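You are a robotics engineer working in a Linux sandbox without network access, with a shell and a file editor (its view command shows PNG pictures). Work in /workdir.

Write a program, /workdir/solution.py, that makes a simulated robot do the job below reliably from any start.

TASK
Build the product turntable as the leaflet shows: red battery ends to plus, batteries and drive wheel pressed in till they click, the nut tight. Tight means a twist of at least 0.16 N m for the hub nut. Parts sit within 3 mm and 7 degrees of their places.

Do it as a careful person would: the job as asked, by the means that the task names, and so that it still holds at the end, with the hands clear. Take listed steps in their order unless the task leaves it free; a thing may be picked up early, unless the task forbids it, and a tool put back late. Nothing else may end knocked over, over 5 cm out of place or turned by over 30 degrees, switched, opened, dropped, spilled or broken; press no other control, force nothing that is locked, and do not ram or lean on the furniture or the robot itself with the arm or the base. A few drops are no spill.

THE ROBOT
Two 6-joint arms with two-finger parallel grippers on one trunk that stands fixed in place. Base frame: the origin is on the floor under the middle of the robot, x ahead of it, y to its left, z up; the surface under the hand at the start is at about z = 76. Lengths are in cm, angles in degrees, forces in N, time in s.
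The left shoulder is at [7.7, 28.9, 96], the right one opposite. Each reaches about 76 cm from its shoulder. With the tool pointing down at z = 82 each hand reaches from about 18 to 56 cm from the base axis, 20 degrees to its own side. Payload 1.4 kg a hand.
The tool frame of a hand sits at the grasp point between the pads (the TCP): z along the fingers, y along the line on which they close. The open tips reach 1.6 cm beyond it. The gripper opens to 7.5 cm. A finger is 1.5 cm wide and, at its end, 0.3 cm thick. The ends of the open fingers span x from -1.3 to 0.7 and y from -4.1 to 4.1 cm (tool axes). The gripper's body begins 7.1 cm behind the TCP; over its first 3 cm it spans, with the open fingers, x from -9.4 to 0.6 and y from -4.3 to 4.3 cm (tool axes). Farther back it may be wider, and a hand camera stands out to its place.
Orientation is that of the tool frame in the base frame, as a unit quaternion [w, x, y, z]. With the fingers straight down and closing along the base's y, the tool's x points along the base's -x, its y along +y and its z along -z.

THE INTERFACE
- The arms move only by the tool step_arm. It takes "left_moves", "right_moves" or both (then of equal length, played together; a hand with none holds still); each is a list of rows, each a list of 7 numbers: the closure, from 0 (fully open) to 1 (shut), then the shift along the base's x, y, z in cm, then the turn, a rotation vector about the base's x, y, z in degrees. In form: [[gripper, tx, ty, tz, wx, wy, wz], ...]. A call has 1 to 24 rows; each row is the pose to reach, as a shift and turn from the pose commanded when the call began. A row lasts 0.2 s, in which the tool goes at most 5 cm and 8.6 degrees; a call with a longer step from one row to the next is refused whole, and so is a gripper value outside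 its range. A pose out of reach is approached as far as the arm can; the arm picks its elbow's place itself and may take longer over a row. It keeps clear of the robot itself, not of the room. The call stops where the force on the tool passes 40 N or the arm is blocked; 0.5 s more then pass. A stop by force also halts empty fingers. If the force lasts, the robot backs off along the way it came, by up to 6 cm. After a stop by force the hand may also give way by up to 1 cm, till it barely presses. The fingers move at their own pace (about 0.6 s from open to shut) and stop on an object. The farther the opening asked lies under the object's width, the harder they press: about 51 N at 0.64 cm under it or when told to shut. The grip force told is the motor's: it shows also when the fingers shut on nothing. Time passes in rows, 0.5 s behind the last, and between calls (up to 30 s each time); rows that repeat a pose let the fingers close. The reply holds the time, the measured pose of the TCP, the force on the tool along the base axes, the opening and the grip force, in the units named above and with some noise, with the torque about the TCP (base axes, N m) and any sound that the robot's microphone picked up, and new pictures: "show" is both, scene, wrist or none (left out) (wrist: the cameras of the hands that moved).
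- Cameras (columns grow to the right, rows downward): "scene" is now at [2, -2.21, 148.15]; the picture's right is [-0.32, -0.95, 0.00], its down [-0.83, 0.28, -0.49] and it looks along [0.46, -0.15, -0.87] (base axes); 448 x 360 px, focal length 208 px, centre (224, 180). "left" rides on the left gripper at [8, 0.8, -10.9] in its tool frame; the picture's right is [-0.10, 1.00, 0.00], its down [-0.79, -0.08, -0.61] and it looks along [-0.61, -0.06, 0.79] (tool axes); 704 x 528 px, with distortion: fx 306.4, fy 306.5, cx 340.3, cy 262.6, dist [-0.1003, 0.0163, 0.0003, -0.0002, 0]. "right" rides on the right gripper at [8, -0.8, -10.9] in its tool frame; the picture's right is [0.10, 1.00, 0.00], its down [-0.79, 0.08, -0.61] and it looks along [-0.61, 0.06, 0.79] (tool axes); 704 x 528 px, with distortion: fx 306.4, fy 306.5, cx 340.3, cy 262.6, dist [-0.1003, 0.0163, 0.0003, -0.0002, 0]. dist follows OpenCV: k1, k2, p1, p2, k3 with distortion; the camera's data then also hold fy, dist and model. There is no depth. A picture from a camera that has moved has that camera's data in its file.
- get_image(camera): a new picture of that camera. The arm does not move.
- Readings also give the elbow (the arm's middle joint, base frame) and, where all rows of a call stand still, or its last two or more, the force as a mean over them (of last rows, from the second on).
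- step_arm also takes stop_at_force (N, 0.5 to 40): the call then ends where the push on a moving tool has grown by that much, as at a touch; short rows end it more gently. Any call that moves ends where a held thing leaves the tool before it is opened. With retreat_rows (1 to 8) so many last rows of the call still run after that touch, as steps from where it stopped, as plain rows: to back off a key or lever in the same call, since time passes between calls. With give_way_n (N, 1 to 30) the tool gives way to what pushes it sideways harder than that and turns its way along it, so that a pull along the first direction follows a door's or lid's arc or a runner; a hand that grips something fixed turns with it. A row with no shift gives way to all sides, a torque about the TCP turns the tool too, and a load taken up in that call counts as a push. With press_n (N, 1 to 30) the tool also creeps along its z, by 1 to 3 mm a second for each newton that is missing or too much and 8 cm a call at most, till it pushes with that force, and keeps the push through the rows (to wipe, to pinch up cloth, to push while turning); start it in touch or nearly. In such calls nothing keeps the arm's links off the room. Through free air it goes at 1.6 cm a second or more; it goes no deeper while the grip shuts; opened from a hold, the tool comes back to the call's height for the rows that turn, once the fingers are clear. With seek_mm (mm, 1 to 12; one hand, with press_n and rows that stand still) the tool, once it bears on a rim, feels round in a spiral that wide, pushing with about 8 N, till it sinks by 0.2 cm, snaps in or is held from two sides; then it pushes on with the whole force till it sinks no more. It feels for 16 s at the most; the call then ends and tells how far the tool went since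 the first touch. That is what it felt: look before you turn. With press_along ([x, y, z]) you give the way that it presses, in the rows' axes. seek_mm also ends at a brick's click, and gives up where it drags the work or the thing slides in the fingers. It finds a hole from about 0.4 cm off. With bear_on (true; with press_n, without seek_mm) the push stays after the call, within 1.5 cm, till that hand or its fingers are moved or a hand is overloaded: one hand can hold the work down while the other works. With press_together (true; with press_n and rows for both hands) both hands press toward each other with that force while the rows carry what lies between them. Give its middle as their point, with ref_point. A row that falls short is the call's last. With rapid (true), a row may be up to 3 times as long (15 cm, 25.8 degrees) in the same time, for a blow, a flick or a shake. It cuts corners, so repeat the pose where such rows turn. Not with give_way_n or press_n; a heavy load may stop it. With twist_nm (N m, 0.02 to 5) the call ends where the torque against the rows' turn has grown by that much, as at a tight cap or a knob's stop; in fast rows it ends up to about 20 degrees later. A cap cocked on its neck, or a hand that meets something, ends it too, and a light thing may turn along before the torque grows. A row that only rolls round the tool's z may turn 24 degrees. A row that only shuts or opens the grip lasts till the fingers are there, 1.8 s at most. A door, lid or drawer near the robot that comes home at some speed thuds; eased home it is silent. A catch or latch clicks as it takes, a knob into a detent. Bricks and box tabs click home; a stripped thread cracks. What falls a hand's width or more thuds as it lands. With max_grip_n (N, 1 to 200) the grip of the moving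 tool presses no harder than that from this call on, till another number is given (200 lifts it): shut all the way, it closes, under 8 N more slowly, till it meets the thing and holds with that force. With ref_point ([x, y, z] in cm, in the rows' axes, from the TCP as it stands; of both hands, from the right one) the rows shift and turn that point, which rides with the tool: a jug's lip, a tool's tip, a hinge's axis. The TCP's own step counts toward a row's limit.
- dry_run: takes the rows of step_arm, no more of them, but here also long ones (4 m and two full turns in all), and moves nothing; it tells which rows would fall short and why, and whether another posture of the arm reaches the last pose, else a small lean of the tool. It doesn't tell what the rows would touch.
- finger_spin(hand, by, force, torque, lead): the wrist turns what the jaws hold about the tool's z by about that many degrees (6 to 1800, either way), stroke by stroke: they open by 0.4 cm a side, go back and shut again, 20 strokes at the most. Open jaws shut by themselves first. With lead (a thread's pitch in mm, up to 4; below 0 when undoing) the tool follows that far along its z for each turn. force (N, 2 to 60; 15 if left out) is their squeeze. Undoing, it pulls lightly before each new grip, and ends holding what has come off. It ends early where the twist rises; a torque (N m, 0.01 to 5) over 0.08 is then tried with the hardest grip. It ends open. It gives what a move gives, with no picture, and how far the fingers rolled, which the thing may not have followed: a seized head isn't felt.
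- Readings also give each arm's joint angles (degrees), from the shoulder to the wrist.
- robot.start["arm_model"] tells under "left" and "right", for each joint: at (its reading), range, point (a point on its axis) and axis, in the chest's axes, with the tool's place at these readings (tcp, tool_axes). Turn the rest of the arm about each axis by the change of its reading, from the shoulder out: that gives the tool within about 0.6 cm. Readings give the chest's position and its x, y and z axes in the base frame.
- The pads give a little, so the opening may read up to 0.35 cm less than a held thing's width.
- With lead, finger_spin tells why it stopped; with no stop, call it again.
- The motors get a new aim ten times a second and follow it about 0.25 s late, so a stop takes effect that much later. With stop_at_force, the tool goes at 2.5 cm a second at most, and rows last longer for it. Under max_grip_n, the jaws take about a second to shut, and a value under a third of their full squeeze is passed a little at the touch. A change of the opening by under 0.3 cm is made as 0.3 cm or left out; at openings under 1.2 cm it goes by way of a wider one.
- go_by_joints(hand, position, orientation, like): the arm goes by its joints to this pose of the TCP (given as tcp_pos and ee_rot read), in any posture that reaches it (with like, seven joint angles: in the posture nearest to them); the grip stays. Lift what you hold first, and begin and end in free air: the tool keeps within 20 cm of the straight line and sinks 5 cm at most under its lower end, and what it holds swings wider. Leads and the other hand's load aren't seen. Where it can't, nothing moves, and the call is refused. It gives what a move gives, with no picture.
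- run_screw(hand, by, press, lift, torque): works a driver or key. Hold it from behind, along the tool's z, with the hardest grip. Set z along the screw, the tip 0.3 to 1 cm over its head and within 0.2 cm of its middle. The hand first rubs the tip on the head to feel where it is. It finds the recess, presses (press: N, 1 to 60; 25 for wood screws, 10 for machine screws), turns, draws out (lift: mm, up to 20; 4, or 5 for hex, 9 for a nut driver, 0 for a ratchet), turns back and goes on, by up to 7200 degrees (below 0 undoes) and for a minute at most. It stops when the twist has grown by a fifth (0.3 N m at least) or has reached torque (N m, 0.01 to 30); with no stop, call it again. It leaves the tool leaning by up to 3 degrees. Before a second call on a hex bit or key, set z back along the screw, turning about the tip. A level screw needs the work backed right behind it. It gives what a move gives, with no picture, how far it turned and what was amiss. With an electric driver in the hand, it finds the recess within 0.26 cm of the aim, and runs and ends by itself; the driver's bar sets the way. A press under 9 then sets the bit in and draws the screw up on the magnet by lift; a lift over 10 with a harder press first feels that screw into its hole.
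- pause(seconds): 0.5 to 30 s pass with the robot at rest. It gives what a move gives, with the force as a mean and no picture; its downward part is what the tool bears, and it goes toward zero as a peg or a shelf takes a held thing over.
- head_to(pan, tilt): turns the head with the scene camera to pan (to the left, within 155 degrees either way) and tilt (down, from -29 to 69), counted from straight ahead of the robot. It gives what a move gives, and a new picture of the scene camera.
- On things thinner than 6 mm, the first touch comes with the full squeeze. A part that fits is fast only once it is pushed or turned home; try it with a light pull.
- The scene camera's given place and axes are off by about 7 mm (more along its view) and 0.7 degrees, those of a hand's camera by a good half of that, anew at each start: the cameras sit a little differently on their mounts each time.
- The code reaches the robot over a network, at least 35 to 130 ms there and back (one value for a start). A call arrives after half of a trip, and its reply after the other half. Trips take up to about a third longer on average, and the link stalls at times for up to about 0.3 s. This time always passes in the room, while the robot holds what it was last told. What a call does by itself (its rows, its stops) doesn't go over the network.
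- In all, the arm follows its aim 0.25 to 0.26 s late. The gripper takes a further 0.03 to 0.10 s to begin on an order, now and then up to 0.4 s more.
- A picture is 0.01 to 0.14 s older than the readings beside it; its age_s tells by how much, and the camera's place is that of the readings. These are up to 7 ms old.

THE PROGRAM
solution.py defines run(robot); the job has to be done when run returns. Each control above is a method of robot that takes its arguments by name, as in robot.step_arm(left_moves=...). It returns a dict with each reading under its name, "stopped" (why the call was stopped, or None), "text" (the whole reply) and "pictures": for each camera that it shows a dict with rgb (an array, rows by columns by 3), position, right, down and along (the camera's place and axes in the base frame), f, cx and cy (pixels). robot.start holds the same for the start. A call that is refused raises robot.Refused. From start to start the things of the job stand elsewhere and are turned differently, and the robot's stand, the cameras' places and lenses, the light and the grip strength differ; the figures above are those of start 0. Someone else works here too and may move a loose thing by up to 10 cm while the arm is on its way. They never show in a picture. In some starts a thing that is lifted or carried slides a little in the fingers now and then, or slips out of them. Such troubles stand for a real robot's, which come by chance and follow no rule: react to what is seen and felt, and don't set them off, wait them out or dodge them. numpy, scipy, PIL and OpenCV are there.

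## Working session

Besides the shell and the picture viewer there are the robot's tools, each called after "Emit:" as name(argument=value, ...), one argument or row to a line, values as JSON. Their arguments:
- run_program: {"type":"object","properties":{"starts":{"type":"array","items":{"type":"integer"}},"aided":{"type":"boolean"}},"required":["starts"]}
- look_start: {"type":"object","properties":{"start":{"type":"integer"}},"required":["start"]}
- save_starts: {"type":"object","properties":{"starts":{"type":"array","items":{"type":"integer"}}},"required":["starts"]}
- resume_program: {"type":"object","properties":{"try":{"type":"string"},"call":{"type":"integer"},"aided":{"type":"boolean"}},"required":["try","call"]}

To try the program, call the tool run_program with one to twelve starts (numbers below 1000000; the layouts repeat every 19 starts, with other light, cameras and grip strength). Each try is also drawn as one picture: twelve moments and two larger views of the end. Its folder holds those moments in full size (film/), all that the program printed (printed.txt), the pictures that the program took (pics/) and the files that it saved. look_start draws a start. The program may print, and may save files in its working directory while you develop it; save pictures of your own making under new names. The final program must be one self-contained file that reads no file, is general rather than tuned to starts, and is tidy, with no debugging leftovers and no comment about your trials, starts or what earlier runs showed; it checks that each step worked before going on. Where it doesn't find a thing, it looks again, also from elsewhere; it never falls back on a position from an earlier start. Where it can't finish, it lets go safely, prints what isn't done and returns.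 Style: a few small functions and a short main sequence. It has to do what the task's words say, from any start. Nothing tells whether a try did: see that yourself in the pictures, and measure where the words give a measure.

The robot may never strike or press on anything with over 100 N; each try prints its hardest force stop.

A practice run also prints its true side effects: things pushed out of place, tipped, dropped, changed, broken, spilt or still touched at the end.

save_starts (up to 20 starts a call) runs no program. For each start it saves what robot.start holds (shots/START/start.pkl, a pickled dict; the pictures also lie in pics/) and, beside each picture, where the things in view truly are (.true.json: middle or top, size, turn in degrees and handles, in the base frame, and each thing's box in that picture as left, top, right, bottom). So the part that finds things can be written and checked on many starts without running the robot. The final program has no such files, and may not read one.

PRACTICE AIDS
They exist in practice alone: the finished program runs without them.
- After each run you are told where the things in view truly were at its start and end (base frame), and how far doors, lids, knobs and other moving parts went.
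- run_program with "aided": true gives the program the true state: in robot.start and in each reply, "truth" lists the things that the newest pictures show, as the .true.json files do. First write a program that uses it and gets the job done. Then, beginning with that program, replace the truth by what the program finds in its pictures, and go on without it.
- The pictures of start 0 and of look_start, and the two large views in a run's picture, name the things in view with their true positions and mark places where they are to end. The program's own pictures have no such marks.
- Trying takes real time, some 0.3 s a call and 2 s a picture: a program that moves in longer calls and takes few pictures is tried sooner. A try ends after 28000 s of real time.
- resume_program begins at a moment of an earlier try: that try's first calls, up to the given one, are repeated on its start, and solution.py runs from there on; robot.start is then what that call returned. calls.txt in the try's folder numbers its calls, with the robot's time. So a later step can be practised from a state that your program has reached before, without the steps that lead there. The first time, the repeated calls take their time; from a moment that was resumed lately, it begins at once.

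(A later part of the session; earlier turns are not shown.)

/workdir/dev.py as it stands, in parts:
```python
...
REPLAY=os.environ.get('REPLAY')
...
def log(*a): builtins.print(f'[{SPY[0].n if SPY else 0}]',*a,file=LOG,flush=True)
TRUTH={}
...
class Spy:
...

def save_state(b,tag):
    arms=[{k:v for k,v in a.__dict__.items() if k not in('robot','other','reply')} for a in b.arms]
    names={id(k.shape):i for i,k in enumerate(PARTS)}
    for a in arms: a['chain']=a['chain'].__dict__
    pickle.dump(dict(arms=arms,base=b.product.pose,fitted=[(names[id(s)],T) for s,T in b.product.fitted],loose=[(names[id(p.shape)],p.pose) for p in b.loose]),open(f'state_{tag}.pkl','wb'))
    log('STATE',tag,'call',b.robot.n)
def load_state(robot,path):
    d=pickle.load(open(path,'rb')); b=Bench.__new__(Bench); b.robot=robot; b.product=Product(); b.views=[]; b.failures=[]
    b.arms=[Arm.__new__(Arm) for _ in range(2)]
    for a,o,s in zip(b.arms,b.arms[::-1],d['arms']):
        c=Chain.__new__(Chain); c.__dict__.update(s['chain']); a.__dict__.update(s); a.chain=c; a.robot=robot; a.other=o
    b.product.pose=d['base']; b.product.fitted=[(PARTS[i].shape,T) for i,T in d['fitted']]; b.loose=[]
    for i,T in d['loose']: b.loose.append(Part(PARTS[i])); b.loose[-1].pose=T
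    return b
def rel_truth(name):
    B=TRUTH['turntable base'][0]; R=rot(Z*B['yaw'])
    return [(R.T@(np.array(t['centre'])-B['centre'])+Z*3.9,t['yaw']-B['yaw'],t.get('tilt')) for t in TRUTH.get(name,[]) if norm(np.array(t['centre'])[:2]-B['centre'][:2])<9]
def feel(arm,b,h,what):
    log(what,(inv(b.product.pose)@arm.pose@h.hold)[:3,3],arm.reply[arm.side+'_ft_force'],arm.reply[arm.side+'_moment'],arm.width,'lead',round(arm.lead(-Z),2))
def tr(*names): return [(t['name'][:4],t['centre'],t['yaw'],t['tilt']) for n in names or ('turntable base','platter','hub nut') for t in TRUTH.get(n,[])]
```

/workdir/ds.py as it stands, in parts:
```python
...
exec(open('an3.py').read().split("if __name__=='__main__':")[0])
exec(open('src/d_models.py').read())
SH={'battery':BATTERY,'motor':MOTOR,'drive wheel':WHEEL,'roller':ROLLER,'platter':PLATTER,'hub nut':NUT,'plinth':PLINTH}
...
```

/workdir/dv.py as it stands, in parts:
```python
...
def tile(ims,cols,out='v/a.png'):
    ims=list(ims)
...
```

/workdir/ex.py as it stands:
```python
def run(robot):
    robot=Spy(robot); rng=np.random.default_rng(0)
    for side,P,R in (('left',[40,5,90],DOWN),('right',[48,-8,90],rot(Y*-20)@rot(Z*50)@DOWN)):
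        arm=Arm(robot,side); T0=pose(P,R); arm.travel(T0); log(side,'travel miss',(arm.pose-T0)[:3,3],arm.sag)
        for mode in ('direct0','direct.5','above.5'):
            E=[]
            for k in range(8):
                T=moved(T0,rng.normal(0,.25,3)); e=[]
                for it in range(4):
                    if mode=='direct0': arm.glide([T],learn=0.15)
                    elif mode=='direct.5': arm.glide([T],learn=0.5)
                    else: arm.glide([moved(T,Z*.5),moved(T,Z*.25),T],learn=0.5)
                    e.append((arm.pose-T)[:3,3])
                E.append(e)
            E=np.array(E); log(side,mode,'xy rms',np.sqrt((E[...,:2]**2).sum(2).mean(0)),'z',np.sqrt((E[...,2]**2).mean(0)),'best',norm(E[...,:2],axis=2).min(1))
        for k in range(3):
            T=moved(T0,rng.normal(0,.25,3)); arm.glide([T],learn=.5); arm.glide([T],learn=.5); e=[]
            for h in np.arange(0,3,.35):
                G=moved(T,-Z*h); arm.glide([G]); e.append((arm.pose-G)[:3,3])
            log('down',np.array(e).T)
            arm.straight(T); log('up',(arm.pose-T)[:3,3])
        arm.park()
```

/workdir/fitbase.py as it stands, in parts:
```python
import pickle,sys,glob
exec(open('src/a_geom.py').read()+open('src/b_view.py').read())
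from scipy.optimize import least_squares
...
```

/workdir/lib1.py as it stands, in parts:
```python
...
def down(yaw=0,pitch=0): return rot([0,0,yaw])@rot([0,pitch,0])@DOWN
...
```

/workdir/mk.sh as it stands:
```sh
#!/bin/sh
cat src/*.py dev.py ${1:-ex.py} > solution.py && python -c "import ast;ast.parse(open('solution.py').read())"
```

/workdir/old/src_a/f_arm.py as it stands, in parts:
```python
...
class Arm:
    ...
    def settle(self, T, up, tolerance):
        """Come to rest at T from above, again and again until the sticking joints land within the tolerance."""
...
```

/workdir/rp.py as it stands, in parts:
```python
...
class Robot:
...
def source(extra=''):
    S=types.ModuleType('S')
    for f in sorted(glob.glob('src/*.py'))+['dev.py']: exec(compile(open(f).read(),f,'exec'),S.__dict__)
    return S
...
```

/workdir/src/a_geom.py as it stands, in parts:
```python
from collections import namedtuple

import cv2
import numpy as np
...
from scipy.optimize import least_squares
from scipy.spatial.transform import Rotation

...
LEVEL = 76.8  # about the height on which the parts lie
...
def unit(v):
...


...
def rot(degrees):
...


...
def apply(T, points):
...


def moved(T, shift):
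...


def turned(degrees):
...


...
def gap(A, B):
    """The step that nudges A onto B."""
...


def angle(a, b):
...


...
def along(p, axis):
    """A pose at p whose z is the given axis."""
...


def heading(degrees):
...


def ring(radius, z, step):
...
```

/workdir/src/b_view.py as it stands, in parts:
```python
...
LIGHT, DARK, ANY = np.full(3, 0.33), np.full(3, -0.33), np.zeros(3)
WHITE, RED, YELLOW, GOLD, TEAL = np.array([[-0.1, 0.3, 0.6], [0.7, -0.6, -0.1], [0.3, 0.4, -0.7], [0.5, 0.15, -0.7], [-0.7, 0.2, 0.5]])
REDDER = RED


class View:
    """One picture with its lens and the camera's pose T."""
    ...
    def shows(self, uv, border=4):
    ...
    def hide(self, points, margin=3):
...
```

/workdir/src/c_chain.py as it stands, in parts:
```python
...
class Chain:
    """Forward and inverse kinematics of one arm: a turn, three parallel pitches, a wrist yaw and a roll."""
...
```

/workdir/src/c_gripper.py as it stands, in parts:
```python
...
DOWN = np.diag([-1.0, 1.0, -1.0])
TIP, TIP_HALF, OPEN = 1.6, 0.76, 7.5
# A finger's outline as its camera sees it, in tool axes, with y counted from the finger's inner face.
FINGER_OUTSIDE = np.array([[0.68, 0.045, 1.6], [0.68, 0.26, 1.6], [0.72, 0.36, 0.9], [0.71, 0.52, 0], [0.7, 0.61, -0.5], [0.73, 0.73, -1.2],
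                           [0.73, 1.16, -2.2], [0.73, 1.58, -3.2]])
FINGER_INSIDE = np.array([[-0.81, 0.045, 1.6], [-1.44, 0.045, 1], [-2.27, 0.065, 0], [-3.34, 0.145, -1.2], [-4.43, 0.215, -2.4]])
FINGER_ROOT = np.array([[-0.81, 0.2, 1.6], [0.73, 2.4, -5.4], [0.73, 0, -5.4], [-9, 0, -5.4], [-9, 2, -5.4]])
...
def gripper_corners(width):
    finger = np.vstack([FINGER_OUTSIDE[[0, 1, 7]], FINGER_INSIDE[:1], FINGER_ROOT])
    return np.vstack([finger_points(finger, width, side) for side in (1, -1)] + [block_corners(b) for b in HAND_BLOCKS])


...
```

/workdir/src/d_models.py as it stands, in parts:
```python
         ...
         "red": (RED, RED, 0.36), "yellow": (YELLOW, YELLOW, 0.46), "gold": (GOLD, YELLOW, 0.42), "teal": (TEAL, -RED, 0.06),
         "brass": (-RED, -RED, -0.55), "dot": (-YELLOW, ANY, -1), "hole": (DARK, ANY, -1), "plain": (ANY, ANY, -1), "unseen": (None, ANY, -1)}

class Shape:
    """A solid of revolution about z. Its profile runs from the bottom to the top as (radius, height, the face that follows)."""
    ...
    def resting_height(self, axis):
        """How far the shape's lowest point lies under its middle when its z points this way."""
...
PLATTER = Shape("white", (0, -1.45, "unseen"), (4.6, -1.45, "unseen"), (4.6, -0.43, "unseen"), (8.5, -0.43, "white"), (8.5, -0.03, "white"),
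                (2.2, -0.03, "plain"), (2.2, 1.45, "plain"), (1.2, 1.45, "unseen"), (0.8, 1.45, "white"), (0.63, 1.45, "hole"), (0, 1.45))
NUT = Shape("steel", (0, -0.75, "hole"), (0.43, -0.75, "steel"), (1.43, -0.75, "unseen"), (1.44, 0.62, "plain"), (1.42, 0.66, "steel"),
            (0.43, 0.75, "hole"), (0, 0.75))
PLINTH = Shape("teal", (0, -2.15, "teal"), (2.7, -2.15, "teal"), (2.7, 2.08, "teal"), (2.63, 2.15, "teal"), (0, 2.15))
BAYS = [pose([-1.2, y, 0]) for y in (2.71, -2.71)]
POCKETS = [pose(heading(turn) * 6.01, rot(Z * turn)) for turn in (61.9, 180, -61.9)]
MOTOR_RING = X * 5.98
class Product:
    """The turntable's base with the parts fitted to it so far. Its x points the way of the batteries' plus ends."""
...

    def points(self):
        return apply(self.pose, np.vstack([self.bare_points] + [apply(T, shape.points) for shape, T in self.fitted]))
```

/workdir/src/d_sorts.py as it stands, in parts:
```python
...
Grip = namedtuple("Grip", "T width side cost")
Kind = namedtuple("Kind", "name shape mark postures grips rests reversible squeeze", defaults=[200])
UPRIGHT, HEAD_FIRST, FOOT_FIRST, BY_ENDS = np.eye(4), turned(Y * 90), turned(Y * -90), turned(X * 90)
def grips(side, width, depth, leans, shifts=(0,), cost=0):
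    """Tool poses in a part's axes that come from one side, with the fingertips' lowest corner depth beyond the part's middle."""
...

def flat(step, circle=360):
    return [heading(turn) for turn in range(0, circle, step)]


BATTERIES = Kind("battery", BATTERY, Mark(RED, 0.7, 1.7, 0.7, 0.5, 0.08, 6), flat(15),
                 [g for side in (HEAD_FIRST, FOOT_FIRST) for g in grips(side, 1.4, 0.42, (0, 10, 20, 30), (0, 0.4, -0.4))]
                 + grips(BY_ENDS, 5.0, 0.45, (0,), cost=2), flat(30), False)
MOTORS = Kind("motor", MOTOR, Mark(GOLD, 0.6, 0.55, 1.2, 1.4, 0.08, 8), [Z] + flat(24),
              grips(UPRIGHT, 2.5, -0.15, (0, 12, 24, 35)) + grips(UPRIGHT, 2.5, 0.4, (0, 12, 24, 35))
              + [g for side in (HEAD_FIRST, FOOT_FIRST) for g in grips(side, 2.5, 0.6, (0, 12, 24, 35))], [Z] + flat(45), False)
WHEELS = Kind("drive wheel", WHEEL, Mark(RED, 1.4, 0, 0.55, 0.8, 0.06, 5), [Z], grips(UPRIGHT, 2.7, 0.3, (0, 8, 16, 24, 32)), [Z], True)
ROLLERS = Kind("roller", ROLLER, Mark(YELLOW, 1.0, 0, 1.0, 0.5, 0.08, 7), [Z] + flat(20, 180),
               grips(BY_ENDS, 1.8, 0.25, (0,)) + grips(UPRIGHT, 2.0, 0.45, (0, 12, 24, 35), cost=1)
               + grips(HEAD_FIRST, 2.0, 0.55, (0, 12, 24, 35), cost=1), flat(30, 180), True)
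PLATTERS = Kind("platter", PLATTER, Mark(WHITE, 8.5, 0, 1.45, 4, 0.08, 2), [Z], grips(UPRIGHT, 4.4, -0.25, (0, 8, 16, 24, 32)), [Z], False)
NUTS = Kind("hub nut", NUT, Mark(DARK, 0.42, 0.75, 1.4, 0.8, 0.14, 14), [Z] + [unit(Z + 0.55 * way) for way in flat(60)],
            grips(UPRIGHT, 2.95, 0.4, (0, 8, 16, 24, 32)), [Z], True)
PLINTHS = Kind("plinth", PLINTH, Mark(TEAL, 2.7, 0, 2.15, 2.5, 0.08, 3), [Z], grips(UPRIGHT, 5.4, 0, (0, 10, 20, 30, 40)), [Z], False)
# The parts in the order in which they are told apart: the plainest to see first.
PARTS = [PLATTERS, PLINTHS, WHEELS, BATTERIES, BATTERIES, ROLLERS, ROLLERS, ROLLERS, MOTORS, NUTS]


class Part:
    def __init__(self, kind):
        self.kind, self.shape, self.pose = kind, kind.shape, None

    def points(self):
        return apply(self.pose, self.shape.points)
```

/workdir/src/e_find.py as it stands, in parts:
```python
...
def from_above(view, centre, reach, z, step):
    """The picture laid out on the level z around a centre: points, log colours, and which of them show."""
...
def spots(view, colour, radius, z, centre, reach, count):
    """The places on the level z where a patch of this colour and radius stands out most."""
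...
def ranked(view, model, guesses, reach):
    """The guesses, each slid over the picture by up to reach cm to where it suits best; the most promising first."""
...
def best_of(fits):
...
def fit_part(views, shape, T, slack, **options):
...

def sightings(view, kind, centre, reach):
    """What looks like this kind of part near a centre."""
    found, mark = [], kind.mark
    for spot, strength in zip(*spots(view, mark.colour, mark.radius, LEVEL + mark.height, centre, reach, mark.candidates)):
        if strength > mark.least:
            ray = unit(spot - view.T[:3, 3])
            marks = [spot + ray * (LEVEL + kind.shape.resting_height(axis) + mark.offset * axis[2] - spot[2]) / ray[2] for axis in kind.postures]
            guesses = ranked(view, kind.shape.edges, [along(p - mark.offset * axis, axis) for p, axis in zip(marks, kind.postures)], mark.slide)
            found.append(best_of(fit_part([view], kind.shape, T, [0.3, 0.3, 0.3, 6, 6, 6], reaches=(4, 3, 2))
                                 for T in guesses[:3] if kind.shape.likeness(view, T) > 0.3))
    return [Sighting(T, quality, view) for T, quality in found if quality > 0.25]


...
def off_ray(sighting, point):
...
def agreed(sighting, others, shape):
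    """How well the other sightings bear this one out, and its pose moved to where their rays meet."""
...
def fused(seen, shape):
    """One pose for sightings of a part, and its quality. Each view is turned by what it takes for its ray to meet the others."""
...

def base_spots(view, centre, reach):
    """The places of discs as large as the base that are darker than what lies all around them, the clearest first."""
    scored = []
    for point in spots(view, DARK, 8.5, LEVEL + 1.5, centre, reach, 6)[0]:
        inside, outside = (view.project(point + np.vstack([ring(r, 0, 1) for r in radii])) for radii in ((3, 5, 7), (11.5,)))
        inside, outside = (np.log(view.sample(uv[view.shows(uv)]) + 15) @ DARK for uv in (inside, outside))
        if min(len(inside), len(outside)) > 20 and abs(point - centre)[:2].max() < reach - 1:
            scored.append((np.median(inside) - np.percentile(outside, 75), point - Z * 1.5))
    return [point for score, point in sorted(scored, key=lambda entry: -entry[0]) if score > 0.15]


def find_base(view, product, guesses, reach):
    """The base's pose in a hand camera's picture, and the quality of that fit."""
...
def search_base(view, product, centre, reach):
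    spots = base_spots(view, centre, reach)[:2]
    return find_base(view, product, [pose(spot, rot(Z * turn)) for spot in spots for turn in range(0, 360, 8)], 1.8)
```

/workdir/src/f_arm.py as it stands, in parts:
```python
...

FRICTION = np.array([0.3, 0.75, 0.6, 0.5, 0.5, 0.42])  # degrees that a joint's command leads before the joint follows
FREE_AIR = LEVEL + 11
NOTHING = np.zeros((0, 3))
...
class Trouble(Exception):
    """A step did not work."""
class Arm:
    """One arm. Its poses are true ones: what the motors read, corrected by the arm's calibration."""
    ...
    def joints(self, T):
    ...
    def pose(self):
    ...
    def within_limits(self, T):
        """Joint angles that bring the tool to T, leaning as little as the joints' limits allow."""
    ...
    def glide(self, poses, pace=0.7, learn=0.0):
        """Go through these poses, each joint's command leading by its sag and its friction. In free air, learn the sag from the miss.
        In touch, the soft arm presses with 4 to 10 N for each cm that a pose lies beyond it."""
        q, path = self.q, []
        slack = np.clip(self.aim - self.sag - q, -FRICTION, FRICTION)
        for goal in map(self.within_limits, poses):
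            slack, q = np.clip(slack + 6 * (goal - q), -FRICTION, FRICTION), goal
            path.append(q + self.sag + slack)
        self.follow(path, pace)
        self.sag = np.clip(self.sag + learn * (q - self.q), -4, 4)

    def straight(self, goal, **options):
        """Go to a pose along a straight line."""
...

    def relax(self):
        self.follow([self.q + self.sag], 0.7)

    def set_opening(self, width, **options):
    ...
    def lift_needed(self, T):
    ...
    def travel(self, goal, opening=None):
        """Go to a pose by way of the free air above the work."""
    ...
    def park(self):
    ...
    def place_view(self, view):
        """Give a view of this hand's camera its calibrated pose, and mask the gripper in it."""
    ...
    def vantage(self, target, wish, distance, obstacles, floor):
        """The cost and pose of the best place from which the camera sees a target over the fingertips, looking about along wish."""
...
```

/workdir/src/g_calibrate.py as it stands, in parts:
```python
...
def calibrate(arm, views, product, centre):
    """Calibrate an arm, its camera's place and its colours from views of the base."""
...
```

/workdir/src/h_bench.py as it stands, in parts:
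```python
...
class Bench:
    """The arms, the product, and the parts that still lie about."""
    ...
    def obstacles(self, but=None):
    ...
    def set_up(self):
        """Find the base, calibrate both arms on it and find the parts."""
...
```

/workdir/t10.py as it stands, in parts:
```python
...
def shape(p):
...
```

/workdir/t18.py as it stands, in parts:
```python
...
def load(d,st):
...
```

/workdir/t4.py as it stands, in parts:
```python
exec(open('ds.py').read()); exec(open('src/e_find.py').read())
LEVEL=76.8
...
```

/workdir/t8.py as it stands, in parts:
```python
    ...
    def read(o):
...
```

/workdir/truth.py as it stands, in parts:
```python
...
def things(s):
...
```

View /workdir/v/a.png

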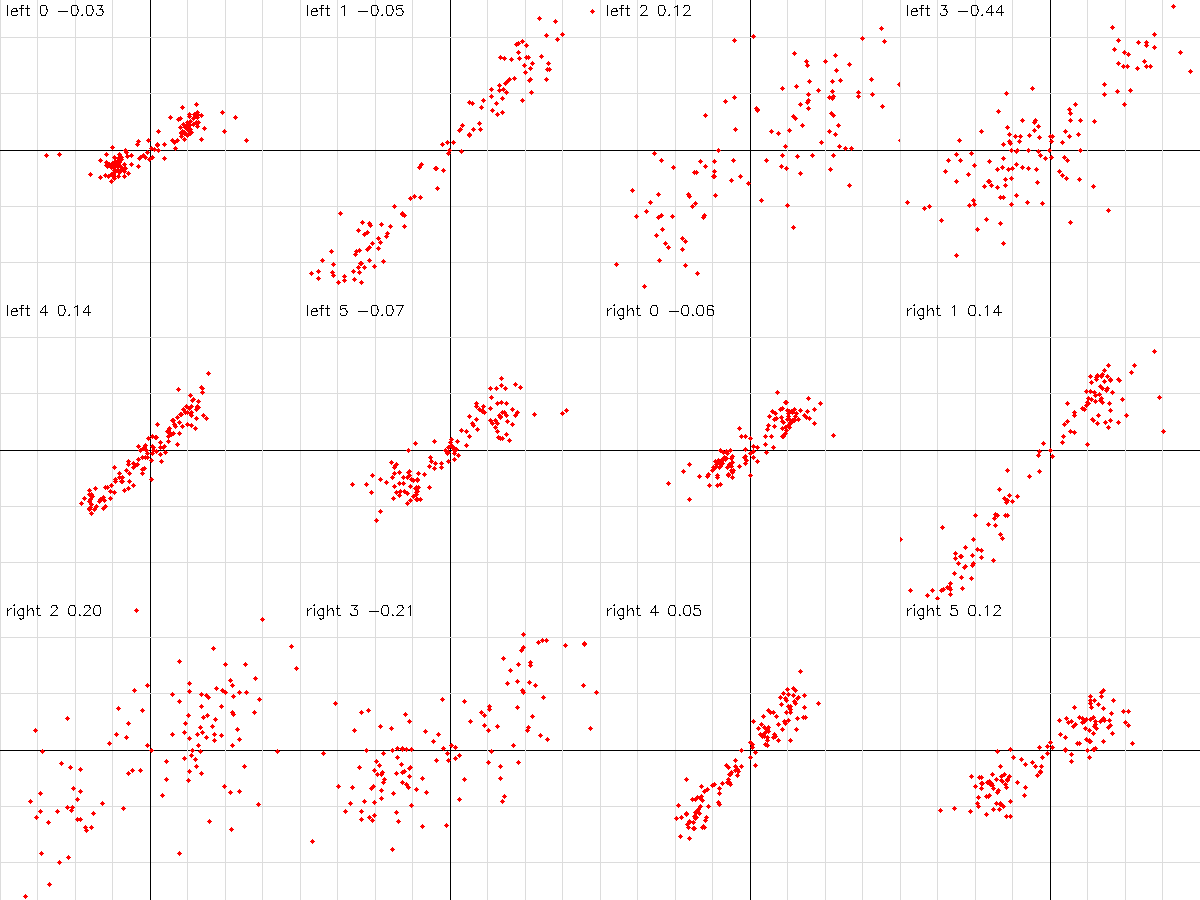

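```bash
cd /workdir; cat > t20.py <<'E'
import pickle,numpy as np
np.set_printoptions(suppress=True,precision=2,linewidth=200)
data=pickle.load(open('v/fr.pkl','rb'))
for side,D in data.items():
    D=D[2:-1]; aim,q=D[:,1:7],D[:,7:13]; n=D[1:,-1]
    off=np.median(aim-q,0); da=np.diff(aim,axis=0); dq=np.diff(q,axis=0); e=(aim-q-off)[:-1]
    keep=(n<=2)&(abs(da).max(1)<3)
    print(side,keep.sum())
    for j in range(6):
        A=np.c_[da[:,j],e[:,j],np.ones(len(e))][keep]; c=np.linalg.lstsq(A,dq[keep,j],rcond=None)[0]; r=dq[keep,j]-A@c
        B=np.c_[da,e,np.ones(len(e))][keep]; c2=np.linalg.lstsq(B,dq[keep,j],rcond=None)[0]; r2=dq[keep,j]-B@c2
        print(j,'std dq %.2f'%dq[keep,j].std(),c,'res %.3f'%r.std(),'| full',c2[:12],'res %.3f'%r2.std())
D=data['left'][2:30]; print(np.c_[D[:,-1],D[:,1:5]-D[0,7:11],D[:,7:11]-D[0,7:11]])
E
python t20.py
```

```text
left 88
0 std dq 0.32 [ 0.64  0.49 -0.01] res 0.081 | full [ 0.63  0.    0.03  0.03 -0.01  0.02  0.53  0.03  0.02 -0.02 -0.05 -0.03] res 0.073
1 std dq 0.29 [0.23 0.25 0.02] res 0.157 | full [ 0.07  0.2  -0.02  0.01 -0.01 -0.06  0.15  0.24 -0.    0.05 -0.01 -0.12] res 0.148
2 std dq 0.82 [0.62 0.52 0.12] res 0.359 | full [-0.02  0.07  0.67  0.01 -0.11  0.08  0.07 -0.07  0.52 -0.01 -0.17  0.36] res 0.338
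3 std dq 0.53 [ 0.52  0.47 -0.18] res 0.257 | full [ 0.09 -0.06 -0.06  0.48  0.09 -0.06  0.06 -0.01  0.09  0.56  0.28 -0.13] res 0.238
4 std dq 0.19 [0.35 0.19 0.  ] res 0.079 | full [ 0.04 -0.03  0.01  0.03  0.34 -0.04  0.22  0.    0.01  0.    0.13 -0.08] res 0.072
5 std dq 0.36 [0.57 0.42 0.01] res 0.136 | full [-0.04 -0.02  0.05  0.06  0.02  0.57 -0.02  0.01  0.06 -0.02 -0.01  0.42] res 0.126
right 92
0 std dq 0.28 [ 0.55  0.3  -0.01] res 0.084 | full [ 0.56  0.02  0.01 -0.    0.02 -0.02  0.32  0.04  0.05  0.04  0.04  0.  ] res 0.078
1 std dq 0.33 [0.32 0.21 0.06] res 0.199 | full [-0.09  0.24 -0.1  -0.06  0.01  0.03  0.    0.22  0.02  0.    0.04 -0.02] res 0.182
2 std dq 0.91 [0.69 0.59 0.08] res 0.357 | full [ 0.15 -0.02  0.68  0.04 -0.1  -0.01  0.08  0.03  0.47 -0.2  -0.06  0.15] res 0.338
3 std dq 0.70 [ 0.61  0.68 -0.12] res 0.284 | full [-0.03 -0.03 -0.15  0.46 -0.03  0.07 -0.   -0.07 -0.07  0.59  0.03 -0.06] res 0.261
4 std dq 0.19 [0.32 0.16 0.02] res 0.109 | full [-0.    0.02 -0.01 -0.02  0.31  0.03 -0.04  0.02 -0.04 -0.05  0.2   0.01] res 0.104
5 std dq 0.37 [0.56 0.47 0.02] res 0.142 | full [-0.06  0.01  0.01 -0.02  0.05  0.57 -0.2   0.04 -0.01  0.    0.1   0.53] res 0.132
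[[ 1.    0.4   0.92 -0.5  -0.95  0.    0.    0.    0.  ]
 [ 1.    0.41  0.88 -0.5  -0.96  0.06  0.12 -0.02 -0.03]
 [ 1.    0.31  0.03 -0.5  -0.97  0.04  0.02 -0.04 -0.36]
 [ 2.    0.52  0.98 -0.62  0.03  0.32  0.1   0.36 -0.62]
 [ 1.   -0.11  1.06 -0.69  0.1   0.11  0.42 -0.11 -0.18]
 [ 2.    0.19 -0.48 -0.7   0.11  0.22  0.33 -0.62  0.06]
 [ 1.   -0.11 -0.51  0.57 -0.92 -0.06  0.21  0.62 -0.62]
 [ 2.   -0.67  0.3  -0.43 -0.89 -0.51  0.17 -0.46 -0.51]
 [ 2.   -0.2   1.18  0.86 -1.34 -0.18  0.4   0.71 -1.02]
 [ 2.   -0.7   0.61 -0.42 -0.28 -0.56  0.24  0.21 -0.8 ]
 [ 1.   -0.08  1.18 -0.43 -0.25 -0.24  0.48 -0.05 -0.55]
 [ 2.    0.73 -1.33  2.08 -1.56  0.6  -0.2   1.87 -1.32]
 [ 2.    0.11 -1.39  0.81 -0.5   0.28 -0.3   1.27 -0.85]
 [ 1.    0.73 -1.45  1.97 -0.95  0.6  -0.51  1.55 -0.91]
 [ 1.    0.1  -1.47  1.19 -0.95  0.34 -0.76  1.31 -0.77]
 [ 2.    0.78 -2.21  4.08 -2.81  0.61 -1.    3.5  -1.87]
 [ 1.    0.17 -2.27  3.91 -2.86  0.29 -1.18  3.62 -2.25]
 [ 2.    0.8  -2.31  2.92 -2.48  0.58 -1.28  3.2  -2.21]
 [ 2.    0.18 -2.33  4.1  -2.38  0.38 -1.25  3.48 -2.2 ]
 [ 1.    0.01  0.21  0.53 -0.55  0.27 -0.77  0.88 -1.07]
 [ 2.    0.19  0.27  1.77 -0.52  0.28 -0.19  0.89 -0.48]
 [ 2.    0.27 -0.87  1.8  -1.58  0.28 -0.26  1.07 -0.72]
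 [ 1.    0.37 -1.27  1.81 -1.61  0.23 -0.34  1.13 -1.04]
 [ 2.   -0.59 -0.86  0.39 -0.43 -0.35 -0.4   1.3  -0.84]
 [ 1.   -0.38 -0.05  0.33 -0.42 -0.27 -0.24  1.08 -0.87]
 [ 1.   -0.59 -0.39  0.3  -0.4  -0.35 -0.39  1.06 -0.93]
 [ 1.   -0.32  0.32  0.28 -0.37 -0.3  -0.24  0.95 -0.8 ]
 [ 1.    0.3   1.62 -2.27  0.88 -0.08  0.43 -1.14  0.01]]
```

```bash
cd /workdir; python - <<'E'
s=open('src/f_arm.py').read()
s=s.replace("FRICTION = np.array([0.3, 0.75, 0.6, 0.5, 0.5, 0.42])  # degrees that a joint's command leads before the joint follows",
"""# A joint's command has to lead it by so many times the way that it is to go, and by so many degrees at the most.
DRAG, FRICTION = np.array([0.7, 2.5, 0.7, 0.8, 2, 0.9]), np.array([0.22, 0.75, 0.5, 0.45, 0.42, 0.33])""")
s=s.replace('''        q, path = self.q, []
        slack = np.clip(self.aim - self.sag - q, -FRICTION, FRICTION)
''','''        q, slack, path = self.q, 0, []
''').replace("slack + 6 * (goal - q)","slack + DRAG * (goal - q)")
open('src/f_arm.py','w').write(s)
s=open('ex.py').read()
s=s.replace("('direct0','direct.5','above.5')","('direct0','direct.5','two')").replace("learn=0.15","learn=0.1").replace("arm.glide([T],learn=0.5)","arm.glide([T],learn=0.3)").replace("arm.glide([moved(T,Z*.5),moved(T,Z*.25),T],learn=0.5)","arm.glide([T,T,T],learn=0.2)").replace("learn=.5","learn=.3")
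open('ex.py','w').write(s)
E
./mk.sh
```

```text
(no output)
```

Emit:
run_program(
  starts=[0],
)

```text
start 0: the program ran to its end; ended at 273 s after 268 calls; force stops 0; side effects: none; picture: runs/027_start0/film.png
truly, at the start (base frame, cm): turntable base middle [41.5, -11.7, 80.7], turned -91.0 degrees; roller middle [29.9, 8.8, 77.8], turned -118.0 degrees; roller middle [36.4, 0.4, 78.4], turned -101.0 degrees; roller middle [43.0, 1.8, 78.5], turned 127.0 degrees; motor middle [44.8, 13.9, 78.4], turned -25.0 degrees; platter middle [37.9, -41.4, 78.2], turned 21.0 degrees; plinth middle [54.5, -5.6, 78.9], turned 80.0 degrees; battery middle [55.4, -23.7, 77.5], turned 148.0 degrees; battery middle [55.0, -13.6, 77.5], turned 97.0 degrees; drive wheel middle [40.2, 10.5, 77.3], turned 69.0 degrees; hub nut middle [51.3, 13.8, 77.5], turned -80.0 degrees; ribbed parts board middle [42.6, 3.3, 77.2], turned -91.0 degrees; birch work board middle [43.4, -14.0, 76.4], turned -91.0 degrees; table tripod middle [60.1, -67.8, 94.2], turned -90.0 degrees; mobile phone middle [55.3, -75.5, 108.4], turned -112.0 degrees; demonstration ear block middle [56.5, 38.4, 78.1], turned -90.0 degrees
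truly, at the end (base frame, cm): turntable base middle [41.5, -11.7, 80.7], turned -91.0 degrees; roller middle [29.9, 8.8, 77.8], turned -118.0 degrees; roller middle [36.4, 0.4, 78.4], turned -101.0 degrees; roller middle [43.0, 1.8, 78.5], turned 127.0 degrees; motor middle [44.8, 13.9, 78.4], turned -25.0 degrees; platter middle [37.9, -41.4, 78.2], turned 21.0 degrees; plinth middle [54.5, -5.6, 78.9], turned 80.0 degrees; battery middle [55.4, -23.7, 77.5], turned 148.0 degrees; battery middle [55.0, -13.6, 77.5], turned 97.0 degrees; drive wheel middle [40.2, 10.5, 77.3], turned 69.0 degrees; hub nut middle [51.3, 13.8, 77.5], turned -80.0 degrees; demonstration ear block middle [56.5, 38.4, 78.1], turned -90.0 degrees; table tripod middle [60.1, -67.8, 94.2], turned -90.0 degrees; birch work board middle [43.4, -14.0, 76.4], turned -91.0 degrees; mobile phone middle [55.3, -75.5, 108.4], turned -112.0 degrees; pocket camera middle [60.0, -70.1, 109.4], turned -112.0 degrees
truly, parts that move: camera swivel arm turns from -90 (shut) to 90 (open) degrees: -0 at the start, -0 to -0 on the way, -0 at the end
```

```bash
cd /workdir; cut -c1-200 runs/027_start0/log.txt
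```

```text
[1] left travel miss [-0.13  0.12  0.22] [ 0.07  0.25 -0.06 -0.34  0.1  -0.02]
[33] left direct0 xy rms [0.16 0.17 0.13 0.09] z [0.23 0.22 0.14 0.12] best [0.04 0.05 0.16 0.04 0.02 0.12 0.04 0.07]
[65] left direct.5 xy rms [0.17 0.11 0.08 0.1 ] z [0.28 0.13 0.09 0.13] best [0.02 0.05 0.04 0.14 0.08 0.03 0.1  0.04]
[97] left two xy rms [0.16 0.13 0.1  0.11] z [0.31 0.13 0.13 0.12] best [0.06 0.07 0.02 0.11 0.05 0.07 0.06 0.11]
[108] down [[-0.01 -0.08 -0.13 -0.14 -0.12 -0.04 -0.05 -0.08 -0.2 ]
 [-0.05 -0.01  0.05  0.06  0.04 -0.07 -0.05  0.03 -0.02]
 [ 0.07  0.03 -0.01 -0.18 -0.09  0.12  0.17 -0.05  0.07]]
[109] up [ 0.01 -0.07 -0.01]
[120] down [[-0.06 -0.09  0.05 -0.01 -0.05  0.11  0.04  0.07 -0.03]
 [ 0.09  0.01 -0.03 -0.03 -0.08 -0.12 -0.09 -0.07 -0.01]
 [-0.15 -0.19  0.07  0.13  0.07  0.26  0.21  0.29  0.1 ]]
[121] up [-0.05  0.06 -0.3 ]
[132] down [[ 0.02 -0.02 -0.    0.01  0.08  0.03  0.05  0.03  0.13]
 [-0.03 -0.05 -0.03 -0.16 -0.05 -0.14 -0.06 -0.06 -0.17]
 [-0.02 -0.14  0.12  0.31  0.24  0.26  0.21  0.33  0.41]]
[133] up [ 0.14 -0.14  0.02]
[135] right travel miss [-0.08  0.17  0.1 ] [-0.14  0.12 -0.02  0.02  0.05 -0.26]
[167] right direct0 xy rms [0.15 0.09 0.11 0.09] z [0.3  0.12 0.17 0.12] best [0.03 0.08 0.04 0.04 0.03 0.07 0.12 0.08]
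[199] right direct.5 xy rms [0.14 0.11 0.08 0.08] z [0.35 0.2  0.14 0.06] best [0.02 0.06 0.06 0.04 0.08 0.02 0.07 0.08]
[231] right two xy rms [0.13 0.09 0.08 0.07] z [0.36 0.2  0.18 0.12] best [0.03 0.08 0.03 0.05 0.14 0.03 0.02 0.02]
[242] down [[ 0.01 -0.1   0.09 -0.09  0.06  0.03  0.01  0.02 -0.03]
 [-0.07 -0.09 -0.12 -0.08 -0.03 -0.04 -0.08 -0.04  0.02]
 [-0.03 -0.18  0.15 -0.05  0.3   0.27  0.34  0.44  0.28]]
[243] up [ 0.04 -0.17 -0.04]
[254] down [[-0.1   0.18  0.01 -0.06  0.05  0.    0.08  0.11  0.11]
 [ 0.01  0.06 -0.1  -0.05 -0.   -0.03  0.03  0.07  0.03]
 [ 0.11  0.32  0.03  0.19  0.34  0.2   0.44  0.4   0.39]]
[255] up [ 0.13  0.07 -0.07]
[266] down [[ 0.12 -0.04 -0.03 -0.    0.05  0.04  0.03  0.13  0.19]
 [ 0.09 -0.04  0.04  0.06  0.05  0.05  0.09  0.11  0.11]
 [ 0.17 -0.14  0.1   0.23  0.26  0.3   0.2   0.25  0.49]]
[267] up [ 0.07  0.15 -0.11]
```

```bash
cd /workdir; sed -i "s#glob.glob('src/\*.py')#glob.glob(os.environ.get('SRC','src')+'/*.py')#" rp.py; cat > t21.py <<'E'
from dv import *
out={}
for d in sys.argv[1:]:
    S=source(); R=Robot(d); R.warned=True
    b=S.Bench(S.Spy(R))
    try: b.set_up()
    except (End,S.Trouble) as e: print(d,repr(e)); continue
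    views=[dict(rgb=v.rgb,smooth=v.smooth,T=v.T,f=v.f,centre=v.centre,k=v.k,hidden=v.hidden) for v in b.views]
    pickle.dump(dict(views=views,base=b.product.pose,obst=b.obstacles()),open('v/sv_'+os.path.basename(d)+'.pkl','wb'))
E
SRC=old/src_a python t21.py runs/011_start0 runs/011_start3 > /dev/null & SRC=old/src_a python t21.py runs/011_start4 runs/011_start10 >/dev/null; wait; ls v/sv_*
cat > t22.py <<'E'
from dv import *
S=source(); ims=[]
for f in sorted(glob.glob('v/sv_*')):
    D=pickle.load(open(f,'rb')); views=[]
    for x in D['views']:
        v=S.View.__new__(S.View); v.__dict__.update(x); views.append(v)
    C=[]
    for v in views:
        p,c,shown=S.from_above(v,D['base'][:3,3],30,S.LEVEL,0.2); C.append(np.where(shown[...,None],c,np.nan))
    M=np.nan_to_num(np.exp(np.nanmedian(C,0))-15); im=np.clip(M*1.0,0,255).astype(np.uint8)[...,::-1]
    ims.append(cv2.resize(np.ascontiguousarray(im.transpose(1,0,2)[::-1,::-1]),None,fx=2,fy=2))
tile(ims,2)
E
python t22.py 2>/dev/null
```

```text
v/sv_011_start0.pkl
v/sv_011_start3.pklTraceback (most recent call last):
  File "/workdir/t21.py", line 6, in <module>
    try: b.set_up()
         ~~~~~~~~^^
  File "old/src_a/h_bench.py", line 44, in set_up
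    views = self.look_around(arm, centre, SURVEY)
  File "old/src_a/h_bench.py", line 37, in look_around
    views.append(arm.look())
                 ~~~~~~~~^^
  File "dev.py", line 38, in look
    v=_look(self); v.n=self.robot.n; v.side=self.side; v.gains=self.gains; VIEWS.append(v); return v
  File "old/src_a/f_arm.py", line 138, in look
    view = View(self.robot.get_image(camera=self.side)["pictures"][self.side], self.gains)
                ~~~~~~~~~~~~~~~~~~~~~~~~~~~~~~~~~~~~~~~~~~~~~~~~~~^^^^^^^^^^^
KeyError: 'left'
```

View /workdir/v/a.png

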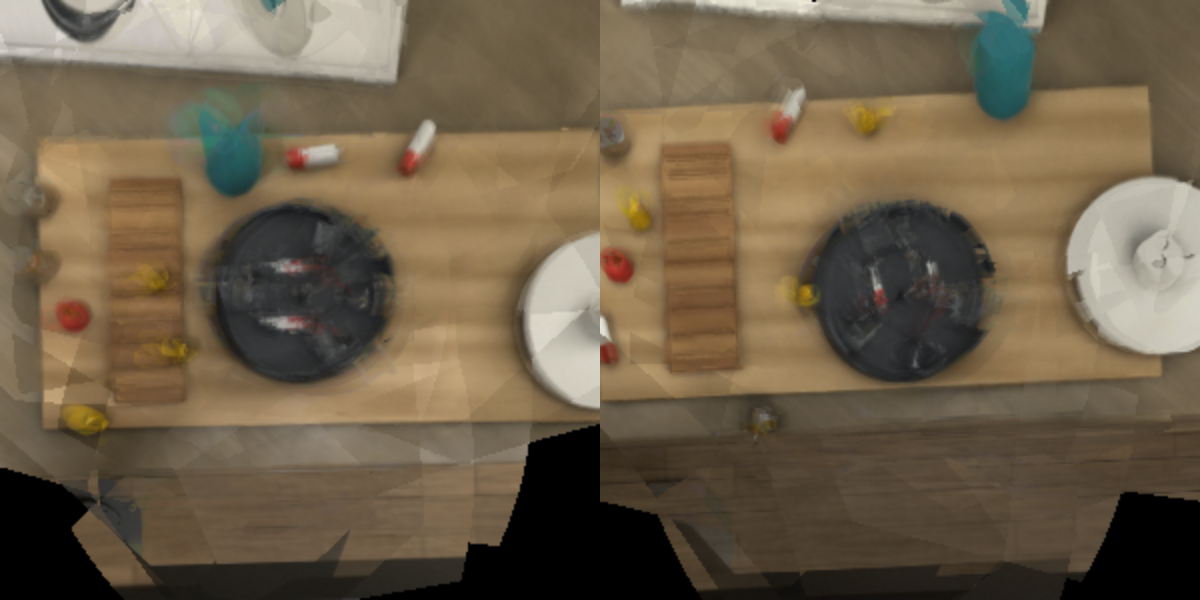

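```bash
cd /workdir; python - <<'E'
def sub(path,*pairs):
    s=open(path).read()
    for a,b in pairs:
        assert s.count(a)==1,(path,a,s.count(a))
        s=s.replace(a,b)
    open(path,'w').write(s)
sub('src/b_view.py',("REDDER = RED\n",""))
sub('src/c_gripper.py',("TIP, TIP_HALF, OPEN = 1.6, 0.76, 7.5","TIP, TIP_HALF, OPEN = 1.85, 0.76, 7.5"),
("    finger = np.vstack([FINGER_OUTSIDE[[0, 1, 7]], FINGER_INSIDE[:1], FINGER_ROOT])\n","    finger = np.vstack([[[x, y, TIP] for x in (TIP_HALF, -TIP_HALF) for y in (0, 0.25)], FINGER_OUTSIDE[-1:], FINGER_ROOT[1:]])\n"))
sub('src/d_models.py',('''NUT = Shape("steel", (0, -0.75, "hole"), (0.43, -0.75, "steel"), (1.43, -0.75, "unseen"), (1.44, 0.62, "plain"), (1.42, 0.66, "steel"),
            (0.43, 0.75, "hole"), (0, 0.75))''','''NUT = Shape("steel", (0, -0.75, "hole"), (0.43, -0.75, "steel"), (1.43, -0.75, "unseen"), (1.47, 0.6, "plain"), (1.44, 0.64, "unseen"),
            (1.3, 0.75, "steel"), (0.43, 0.75, "bore"), (0, 0.75))'''),
('''"hole": (DARK, ANY, -1), "plain": (ANY, ANY, -1), "unseen": (None, ANY, -1)}''','''"hole": (DARK, ANY, -1), "bore": (ANY, ANY, -1),
         "plain": (ANY, ANY, -1), "unseen": (None, ANY, -1)}'''),
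('''    def points(self):
        return apply(self.pose, np.vstack([self.bare''','''    def covered(self):
        return any(shape is PLATTER for shape, _ in self.fitted)

    def points(self):
        return apply(self.pose, np.vstack([self.bare'''))
sub('src/f_arm.py',("np.array([0.22, 0.75, 0.5, 0.45, 0.42, 0.33])","np.array([0.22, 0.85, 0.55, 0.45, 0.42, 0.33])\nHELD_UP = 0.8  # a tool that stays so many cm short of its aim has met something"),
('''        q, slack, path = self.q, 0, []
        for goal in map(self.within_limits, poses):
''','''        q, goals, path = self.q, [self.within_limits(T) for T in poses], []
        slack = self.aim - self.sag - q
        slack = np.where(slack * (goals[0] - q) > 0, slack.clip(-FRICTION, FRICTION), 0) * 0.6
        for goal in goals:
'''),
('''    def relax(self):''','''    def settle(self, T, tolerance):
        """Come to rest at T in free air. The joints stick, so it takes a few goes."""
        for attempt in range(8):
            self.glide([T], learn=0.3)
            miss = (self.pose - T)[:3, 3]
            if norm(miss * [1, 1, 0.5]) < tolerance * (1 + attempt / 6):
                return
            if attempt > 1 and norm(miss) > HELD_UP:
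                raise Trouble(f"the {self.side} arm doesn't get to its aim")

    def sink(self, goal, up, height, lowest=-1.3):
        """Go down toward a goal from a height over it until the tool is held up. Returns the height that is left."""
        while True:
            height -= 0.35
            self.glide([moved(goal, up * height)])
            left = (self.pose - goal)[:3, 3] @ up
            if left - height > HELD_UP or height < lowest:
                return left

    def press_till_click(self, up):
        start = self.pose
        for depth in np.arange(1.2, 6.5, 0.5):
            if "snap" not in self.heard and self.force @ up < 28:
                self.glide([moved(start, -up * depth)])
                log('press', depth, self.force, (self.pose - start)[:3, 3], self.heard)
        return "snap" in self.heard

    def relax(self):'''))
sub('src/e_find.py',('''def sightings(view, kind, centre, reach):
    """What looks like this kind of part near a centre."""''','''def sightings(view, kind, centre, reach, level):
    """What looks like this kind of part near a centre, lying about on that level."""'''),
("mark.radius, LEVEL + mark.height","mark.radius, level + mark.height"),("ray * (LEVEL + kind","ray * (level + kind"),
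('''def base_spots(view, centre, reach):
    """The places of discs as large as the base that are darker than what lies all around them, the clearest first."""
    scored = []
    for point in spots(view, DARK, 8.5, LEVEL + 1.5, centre, reach, 6)[0]:''','''def base_spots(view, product, centre, reach):
    """The places of discs of the product's size and colour that stand out from what lies all around them, the clearest first."""
    scored, (colour, height) = [], (WHITE, 4.9) if product.covered() else (DARK, 1.5)
    for point in spots(view, colour, 8.5, LEVEL + height, centre, reach, 6)[0]:'''),
("+ 15) @ DARK for uv","+ 15) @ colour for uv"),("point - Z * 1.5))","point - Z * height))"),
('''    spots = base_spots(view, centre, reach)[:2]
    return find_base(view, product, [pose(spot, rot(Z * turn)) for spot in spots for turn in range(0, 360, 8)], 1.8)
''','''    places = base_spots(view, product, centre, reach)[:2]
    return find_base(view, product, [pose(place, rot(Z * turn)) for place in places for turn in range(0, 360, 8)], 1.8)


def bare_board(views, centre):
    """Points of the work board around the base, and how far the board is bare around each."""
    layers = [from_above(view, centre, 24, LEVEL, 0.4) for view in views]
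    points, colours = layers[0][0], np.ma.median(np.ma.array([c for _, c, _ in layers], mask=[np.dstack([~s] * 3) for _, _, s in layers]), 0).filled(0)
    board = np.median(colours[abs(norm(points - centre, axis=2) - 11) < 1], 0)
    alike = (norm(colours - board, axis=2) < 0.3) & (abs((colours - board) @ [1, 0, -1]) < 0.12)
    room = cv2.distanceTransform(np.pad(alike, 1).astype(np.uint8), cv2.DIST_L2, 5)[1:-1, 1:-1] * 0.4
    return points[room > 1.5], room[room > 1.5]
'''))
sub('src/d_sorts.py',('''def flat(step, circle=360):
    return [heading(turn) for turn in range(0, circle, step)]
''','''def flat(step, circle=360):
    return [heading(turn) for turn in range(0, circle, step)]


def leaning(degrees, step):
    return [rot(Z * turn) @ rot(Y * degrees) @ Z for turn in range(0, 360, step)]
'''),
('''Kind = namedtuple("Kind", "name shape mark postures grips rests reversible squeeze", defaults=[200])''',
'''# postures: the ways that its axis may point as it lies about. rests: those in which it may be let go; from a leaning one it tips over.
Kind = namedtuple("Kind", "name shape mark postures grips rests reversible squeeze", defaults=[200])
# hover: from how high the part goes straight down. entered: held up lower than this, it has found its way in.
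Seat = namedtuple("Seat", "kind T hover entered clicks", defaults=[False])'''),
("[Z] + flat(24),","[Z] + leaning(28, 60) + flat(24),"),
("(0, 12, 24, 35))], [Z] + flat(45), False)","(0, 12, 24, 35))],\n              [Z] + leaning(20, 45) + flat(45), False)"),
("cost=1), flat(30, 180), True)","cost=1), flat(30, 180) + leaning(70, 30), True)"),
("[Z] + [unit(Z + 0.55 * way) for way in flat(60)],","[Z] + leaning(29, 60),"),
("grips(UPRIGHT, 2.95, 0.4,","grips(UPRIGHT, 2.95, 0.5,"),
("(0, 10, 20, 30, 40)), [Z], False)","(0, 10, 20, 30, 40)), [Z], False, 15)"),
('''MOTORS, NUTS]
''','''MOTORS, NUTS]
# The leaflet's steps.
SEATS = [*(Seat(BATTERIES, bay @ pose(Z * 1.95, rot(Y * 90)), 1.7, 0.95, True) for bay in BAYS),
         Seat(MOTORS, pose(MOTOR_RING + Z * 1.8), 1.6, 0.45),
         Seat(WHEELS, pose(MOTOR_RING + Z * 3.7), 1.5, 0.5, True),
         *(Seat(ROLLERS, pocket @ pose(Z * 3.4, rot(Y * 90)), 1.6, 0.35) for pocket in POCKETS),
         Seat(PLATTERS, pose(Z * 4.9), 5.2, 0.6),
         Seat(NUTS, pose(Z * 8.0), 1.3, 0.35),
         Seat(PLINTHS, pose(Z * 7.02), 3.7, 0.7)]
'''))
E
cat > src/h_bench.py <<'E'


# ---------------------------------------------------------------- knowing where things are

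# What a camera looks at, as an offset from a centre (mirrored for the right arm), and by how much it turns for it.
CLOSE_LOOKS = [((0, 0), 0), ((-2, 2), 55), ((-2, 2), -55)]
SURVEY = CLOSE_LOOKS + [((-9, 16), 0), ((5, 20), 0), ((15, 6), 0)]
WIDE_SURVEY = [((-12, 2), -30), ((-10, 20), 30), ((-4, 34), 0), ((12, 30), -30), ((6, 14), 30), ((20, 12), 0), ((18, -2), 30)]


def refit(view, shape, T, slide, slack, tilts=()):
    """The pose of a shape that lies within about slide cm of T in the picture, and the quality of that fit."""
    guesses = [T] + ranked(view, shape.edges, [T] + [T @ turned(tilt) for tilt in tilts], slide)[:3]
    return best_of(fit_part([view], shape, guess, slack, prior=guess, reaches=(4, 3, 2, 2)) for guess in guesses)


class Bench:
    """The arms, the product, and the parts that still lie about."""

    def __init__(self, robot):
        self.robot, self.product, self.board = robot, Product(), None
        self.arms = left, right = Arm(robot, "left"), Arm(robot, "right")
        left.other, right.other = right, left
        self.loose = [Part(kind) for kind in PARTS]

    def obstacles(self, but=None):
        feet = [ring(8, z, 2) + arm.chain.foot * [1, 1, 0] for arm in self.arms for z in range(78, 100, 3)]
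        return np.vstack(feet + [self.product.points()] + [part.points() for part in self.loose if part is not but and part.pose is not None])

    def nearest_first(self, point):
        return sorted(self.arms, key=lambda arm: norm(arm.chain.foot - point))

    def look_at(self, arm, target, turn, distance, obstacles, floor):
        """A view of the target, from the arm's side or turned from there. None if the arm has no place to look from."""
        wish = rot(Z * turn) @ unit((target - arm.chain.foot) * [1, 1, 0]) * 0.5 - Z
        cost, T = arm.vantage(target, wish, distance, obstacles, floor)
        if np.isfinite(cost):
            arm.other.park()
            arm.travel(T, OPEN)
            return arm.look()

    def look_around(self, arm, centre, looks):
        views = [self.look_at(arm, centre + [x, y * arm.sign, 1], turn, 27, NOTHING, FREE_AIR + 0.5) for (x, y), turn in looks]
        return [view for view in views if view]

    def set_up(self):
        """Spot the base with the head's camera and survey the bench around it."""
        for pan in (0, 20, -20):
            for arm in self.arms:
                arm.park()
            view = View(self.robot.head_to(pan=pan, tilt=55)["pictures"]["scene"])
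            for centre in base_spots(view, self.product, np.array([48, 0, LEVEL]), 28)[:2]:
                try:
                    return self.survey(centre)
                except Trouble as trouble:
                    print(f"Looking again: {trouble}.")
        raise Trouble("the base wasn't found")

    def survey(self, centre):
        """Calibrate both arms on the base, and find the parts and the bare board."""
        self.product.pose, all_views = None, []
        for arm in self.arms:
            arm.errors, arm.seen = np.zeros(9), []
        for arm in self.nearest_first(centre):
            views = self.look_around(arm, centre, SURVEY)
            calibrate(arm, views, self.product, centre)
            all_views += views
        views, centre = [view.arm.place_view(view) for view in all_views], self.product.pose[:3, 3]
        self.find_parts(views, self.loose, centre, 42, LEVEL)
        self.board = bare_board(views, centre)

    def find_parts(self, views, parts, centre, reach, level):
        """Give each of these parts the free place at which the views agree best that one of its kind lies."""
        seen = {}
        for part in parts:
            part.pose = None
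        for part in parts:
            kind = part.kind
            if kind.name not in seen:
                seen[kind.name] = [s for view in views for s in sightings(view, kind, centre, reach, level)]
            free = [s for s in seen[kind.name] if not self.is_known(s) and (level > LEVEL or not self.on_base(s.T))]
            support, T = max((agreed(s, free, kind.shape) for s in free), key=lambda entry: entry[0], default=(0, None))
            part.pose = T if support > 0.9 else None
            log('found', kind.name, round(support, 2), T is not None and T[:3, 3], T is not None and T[:3, 2])

    def on_base(self, T):
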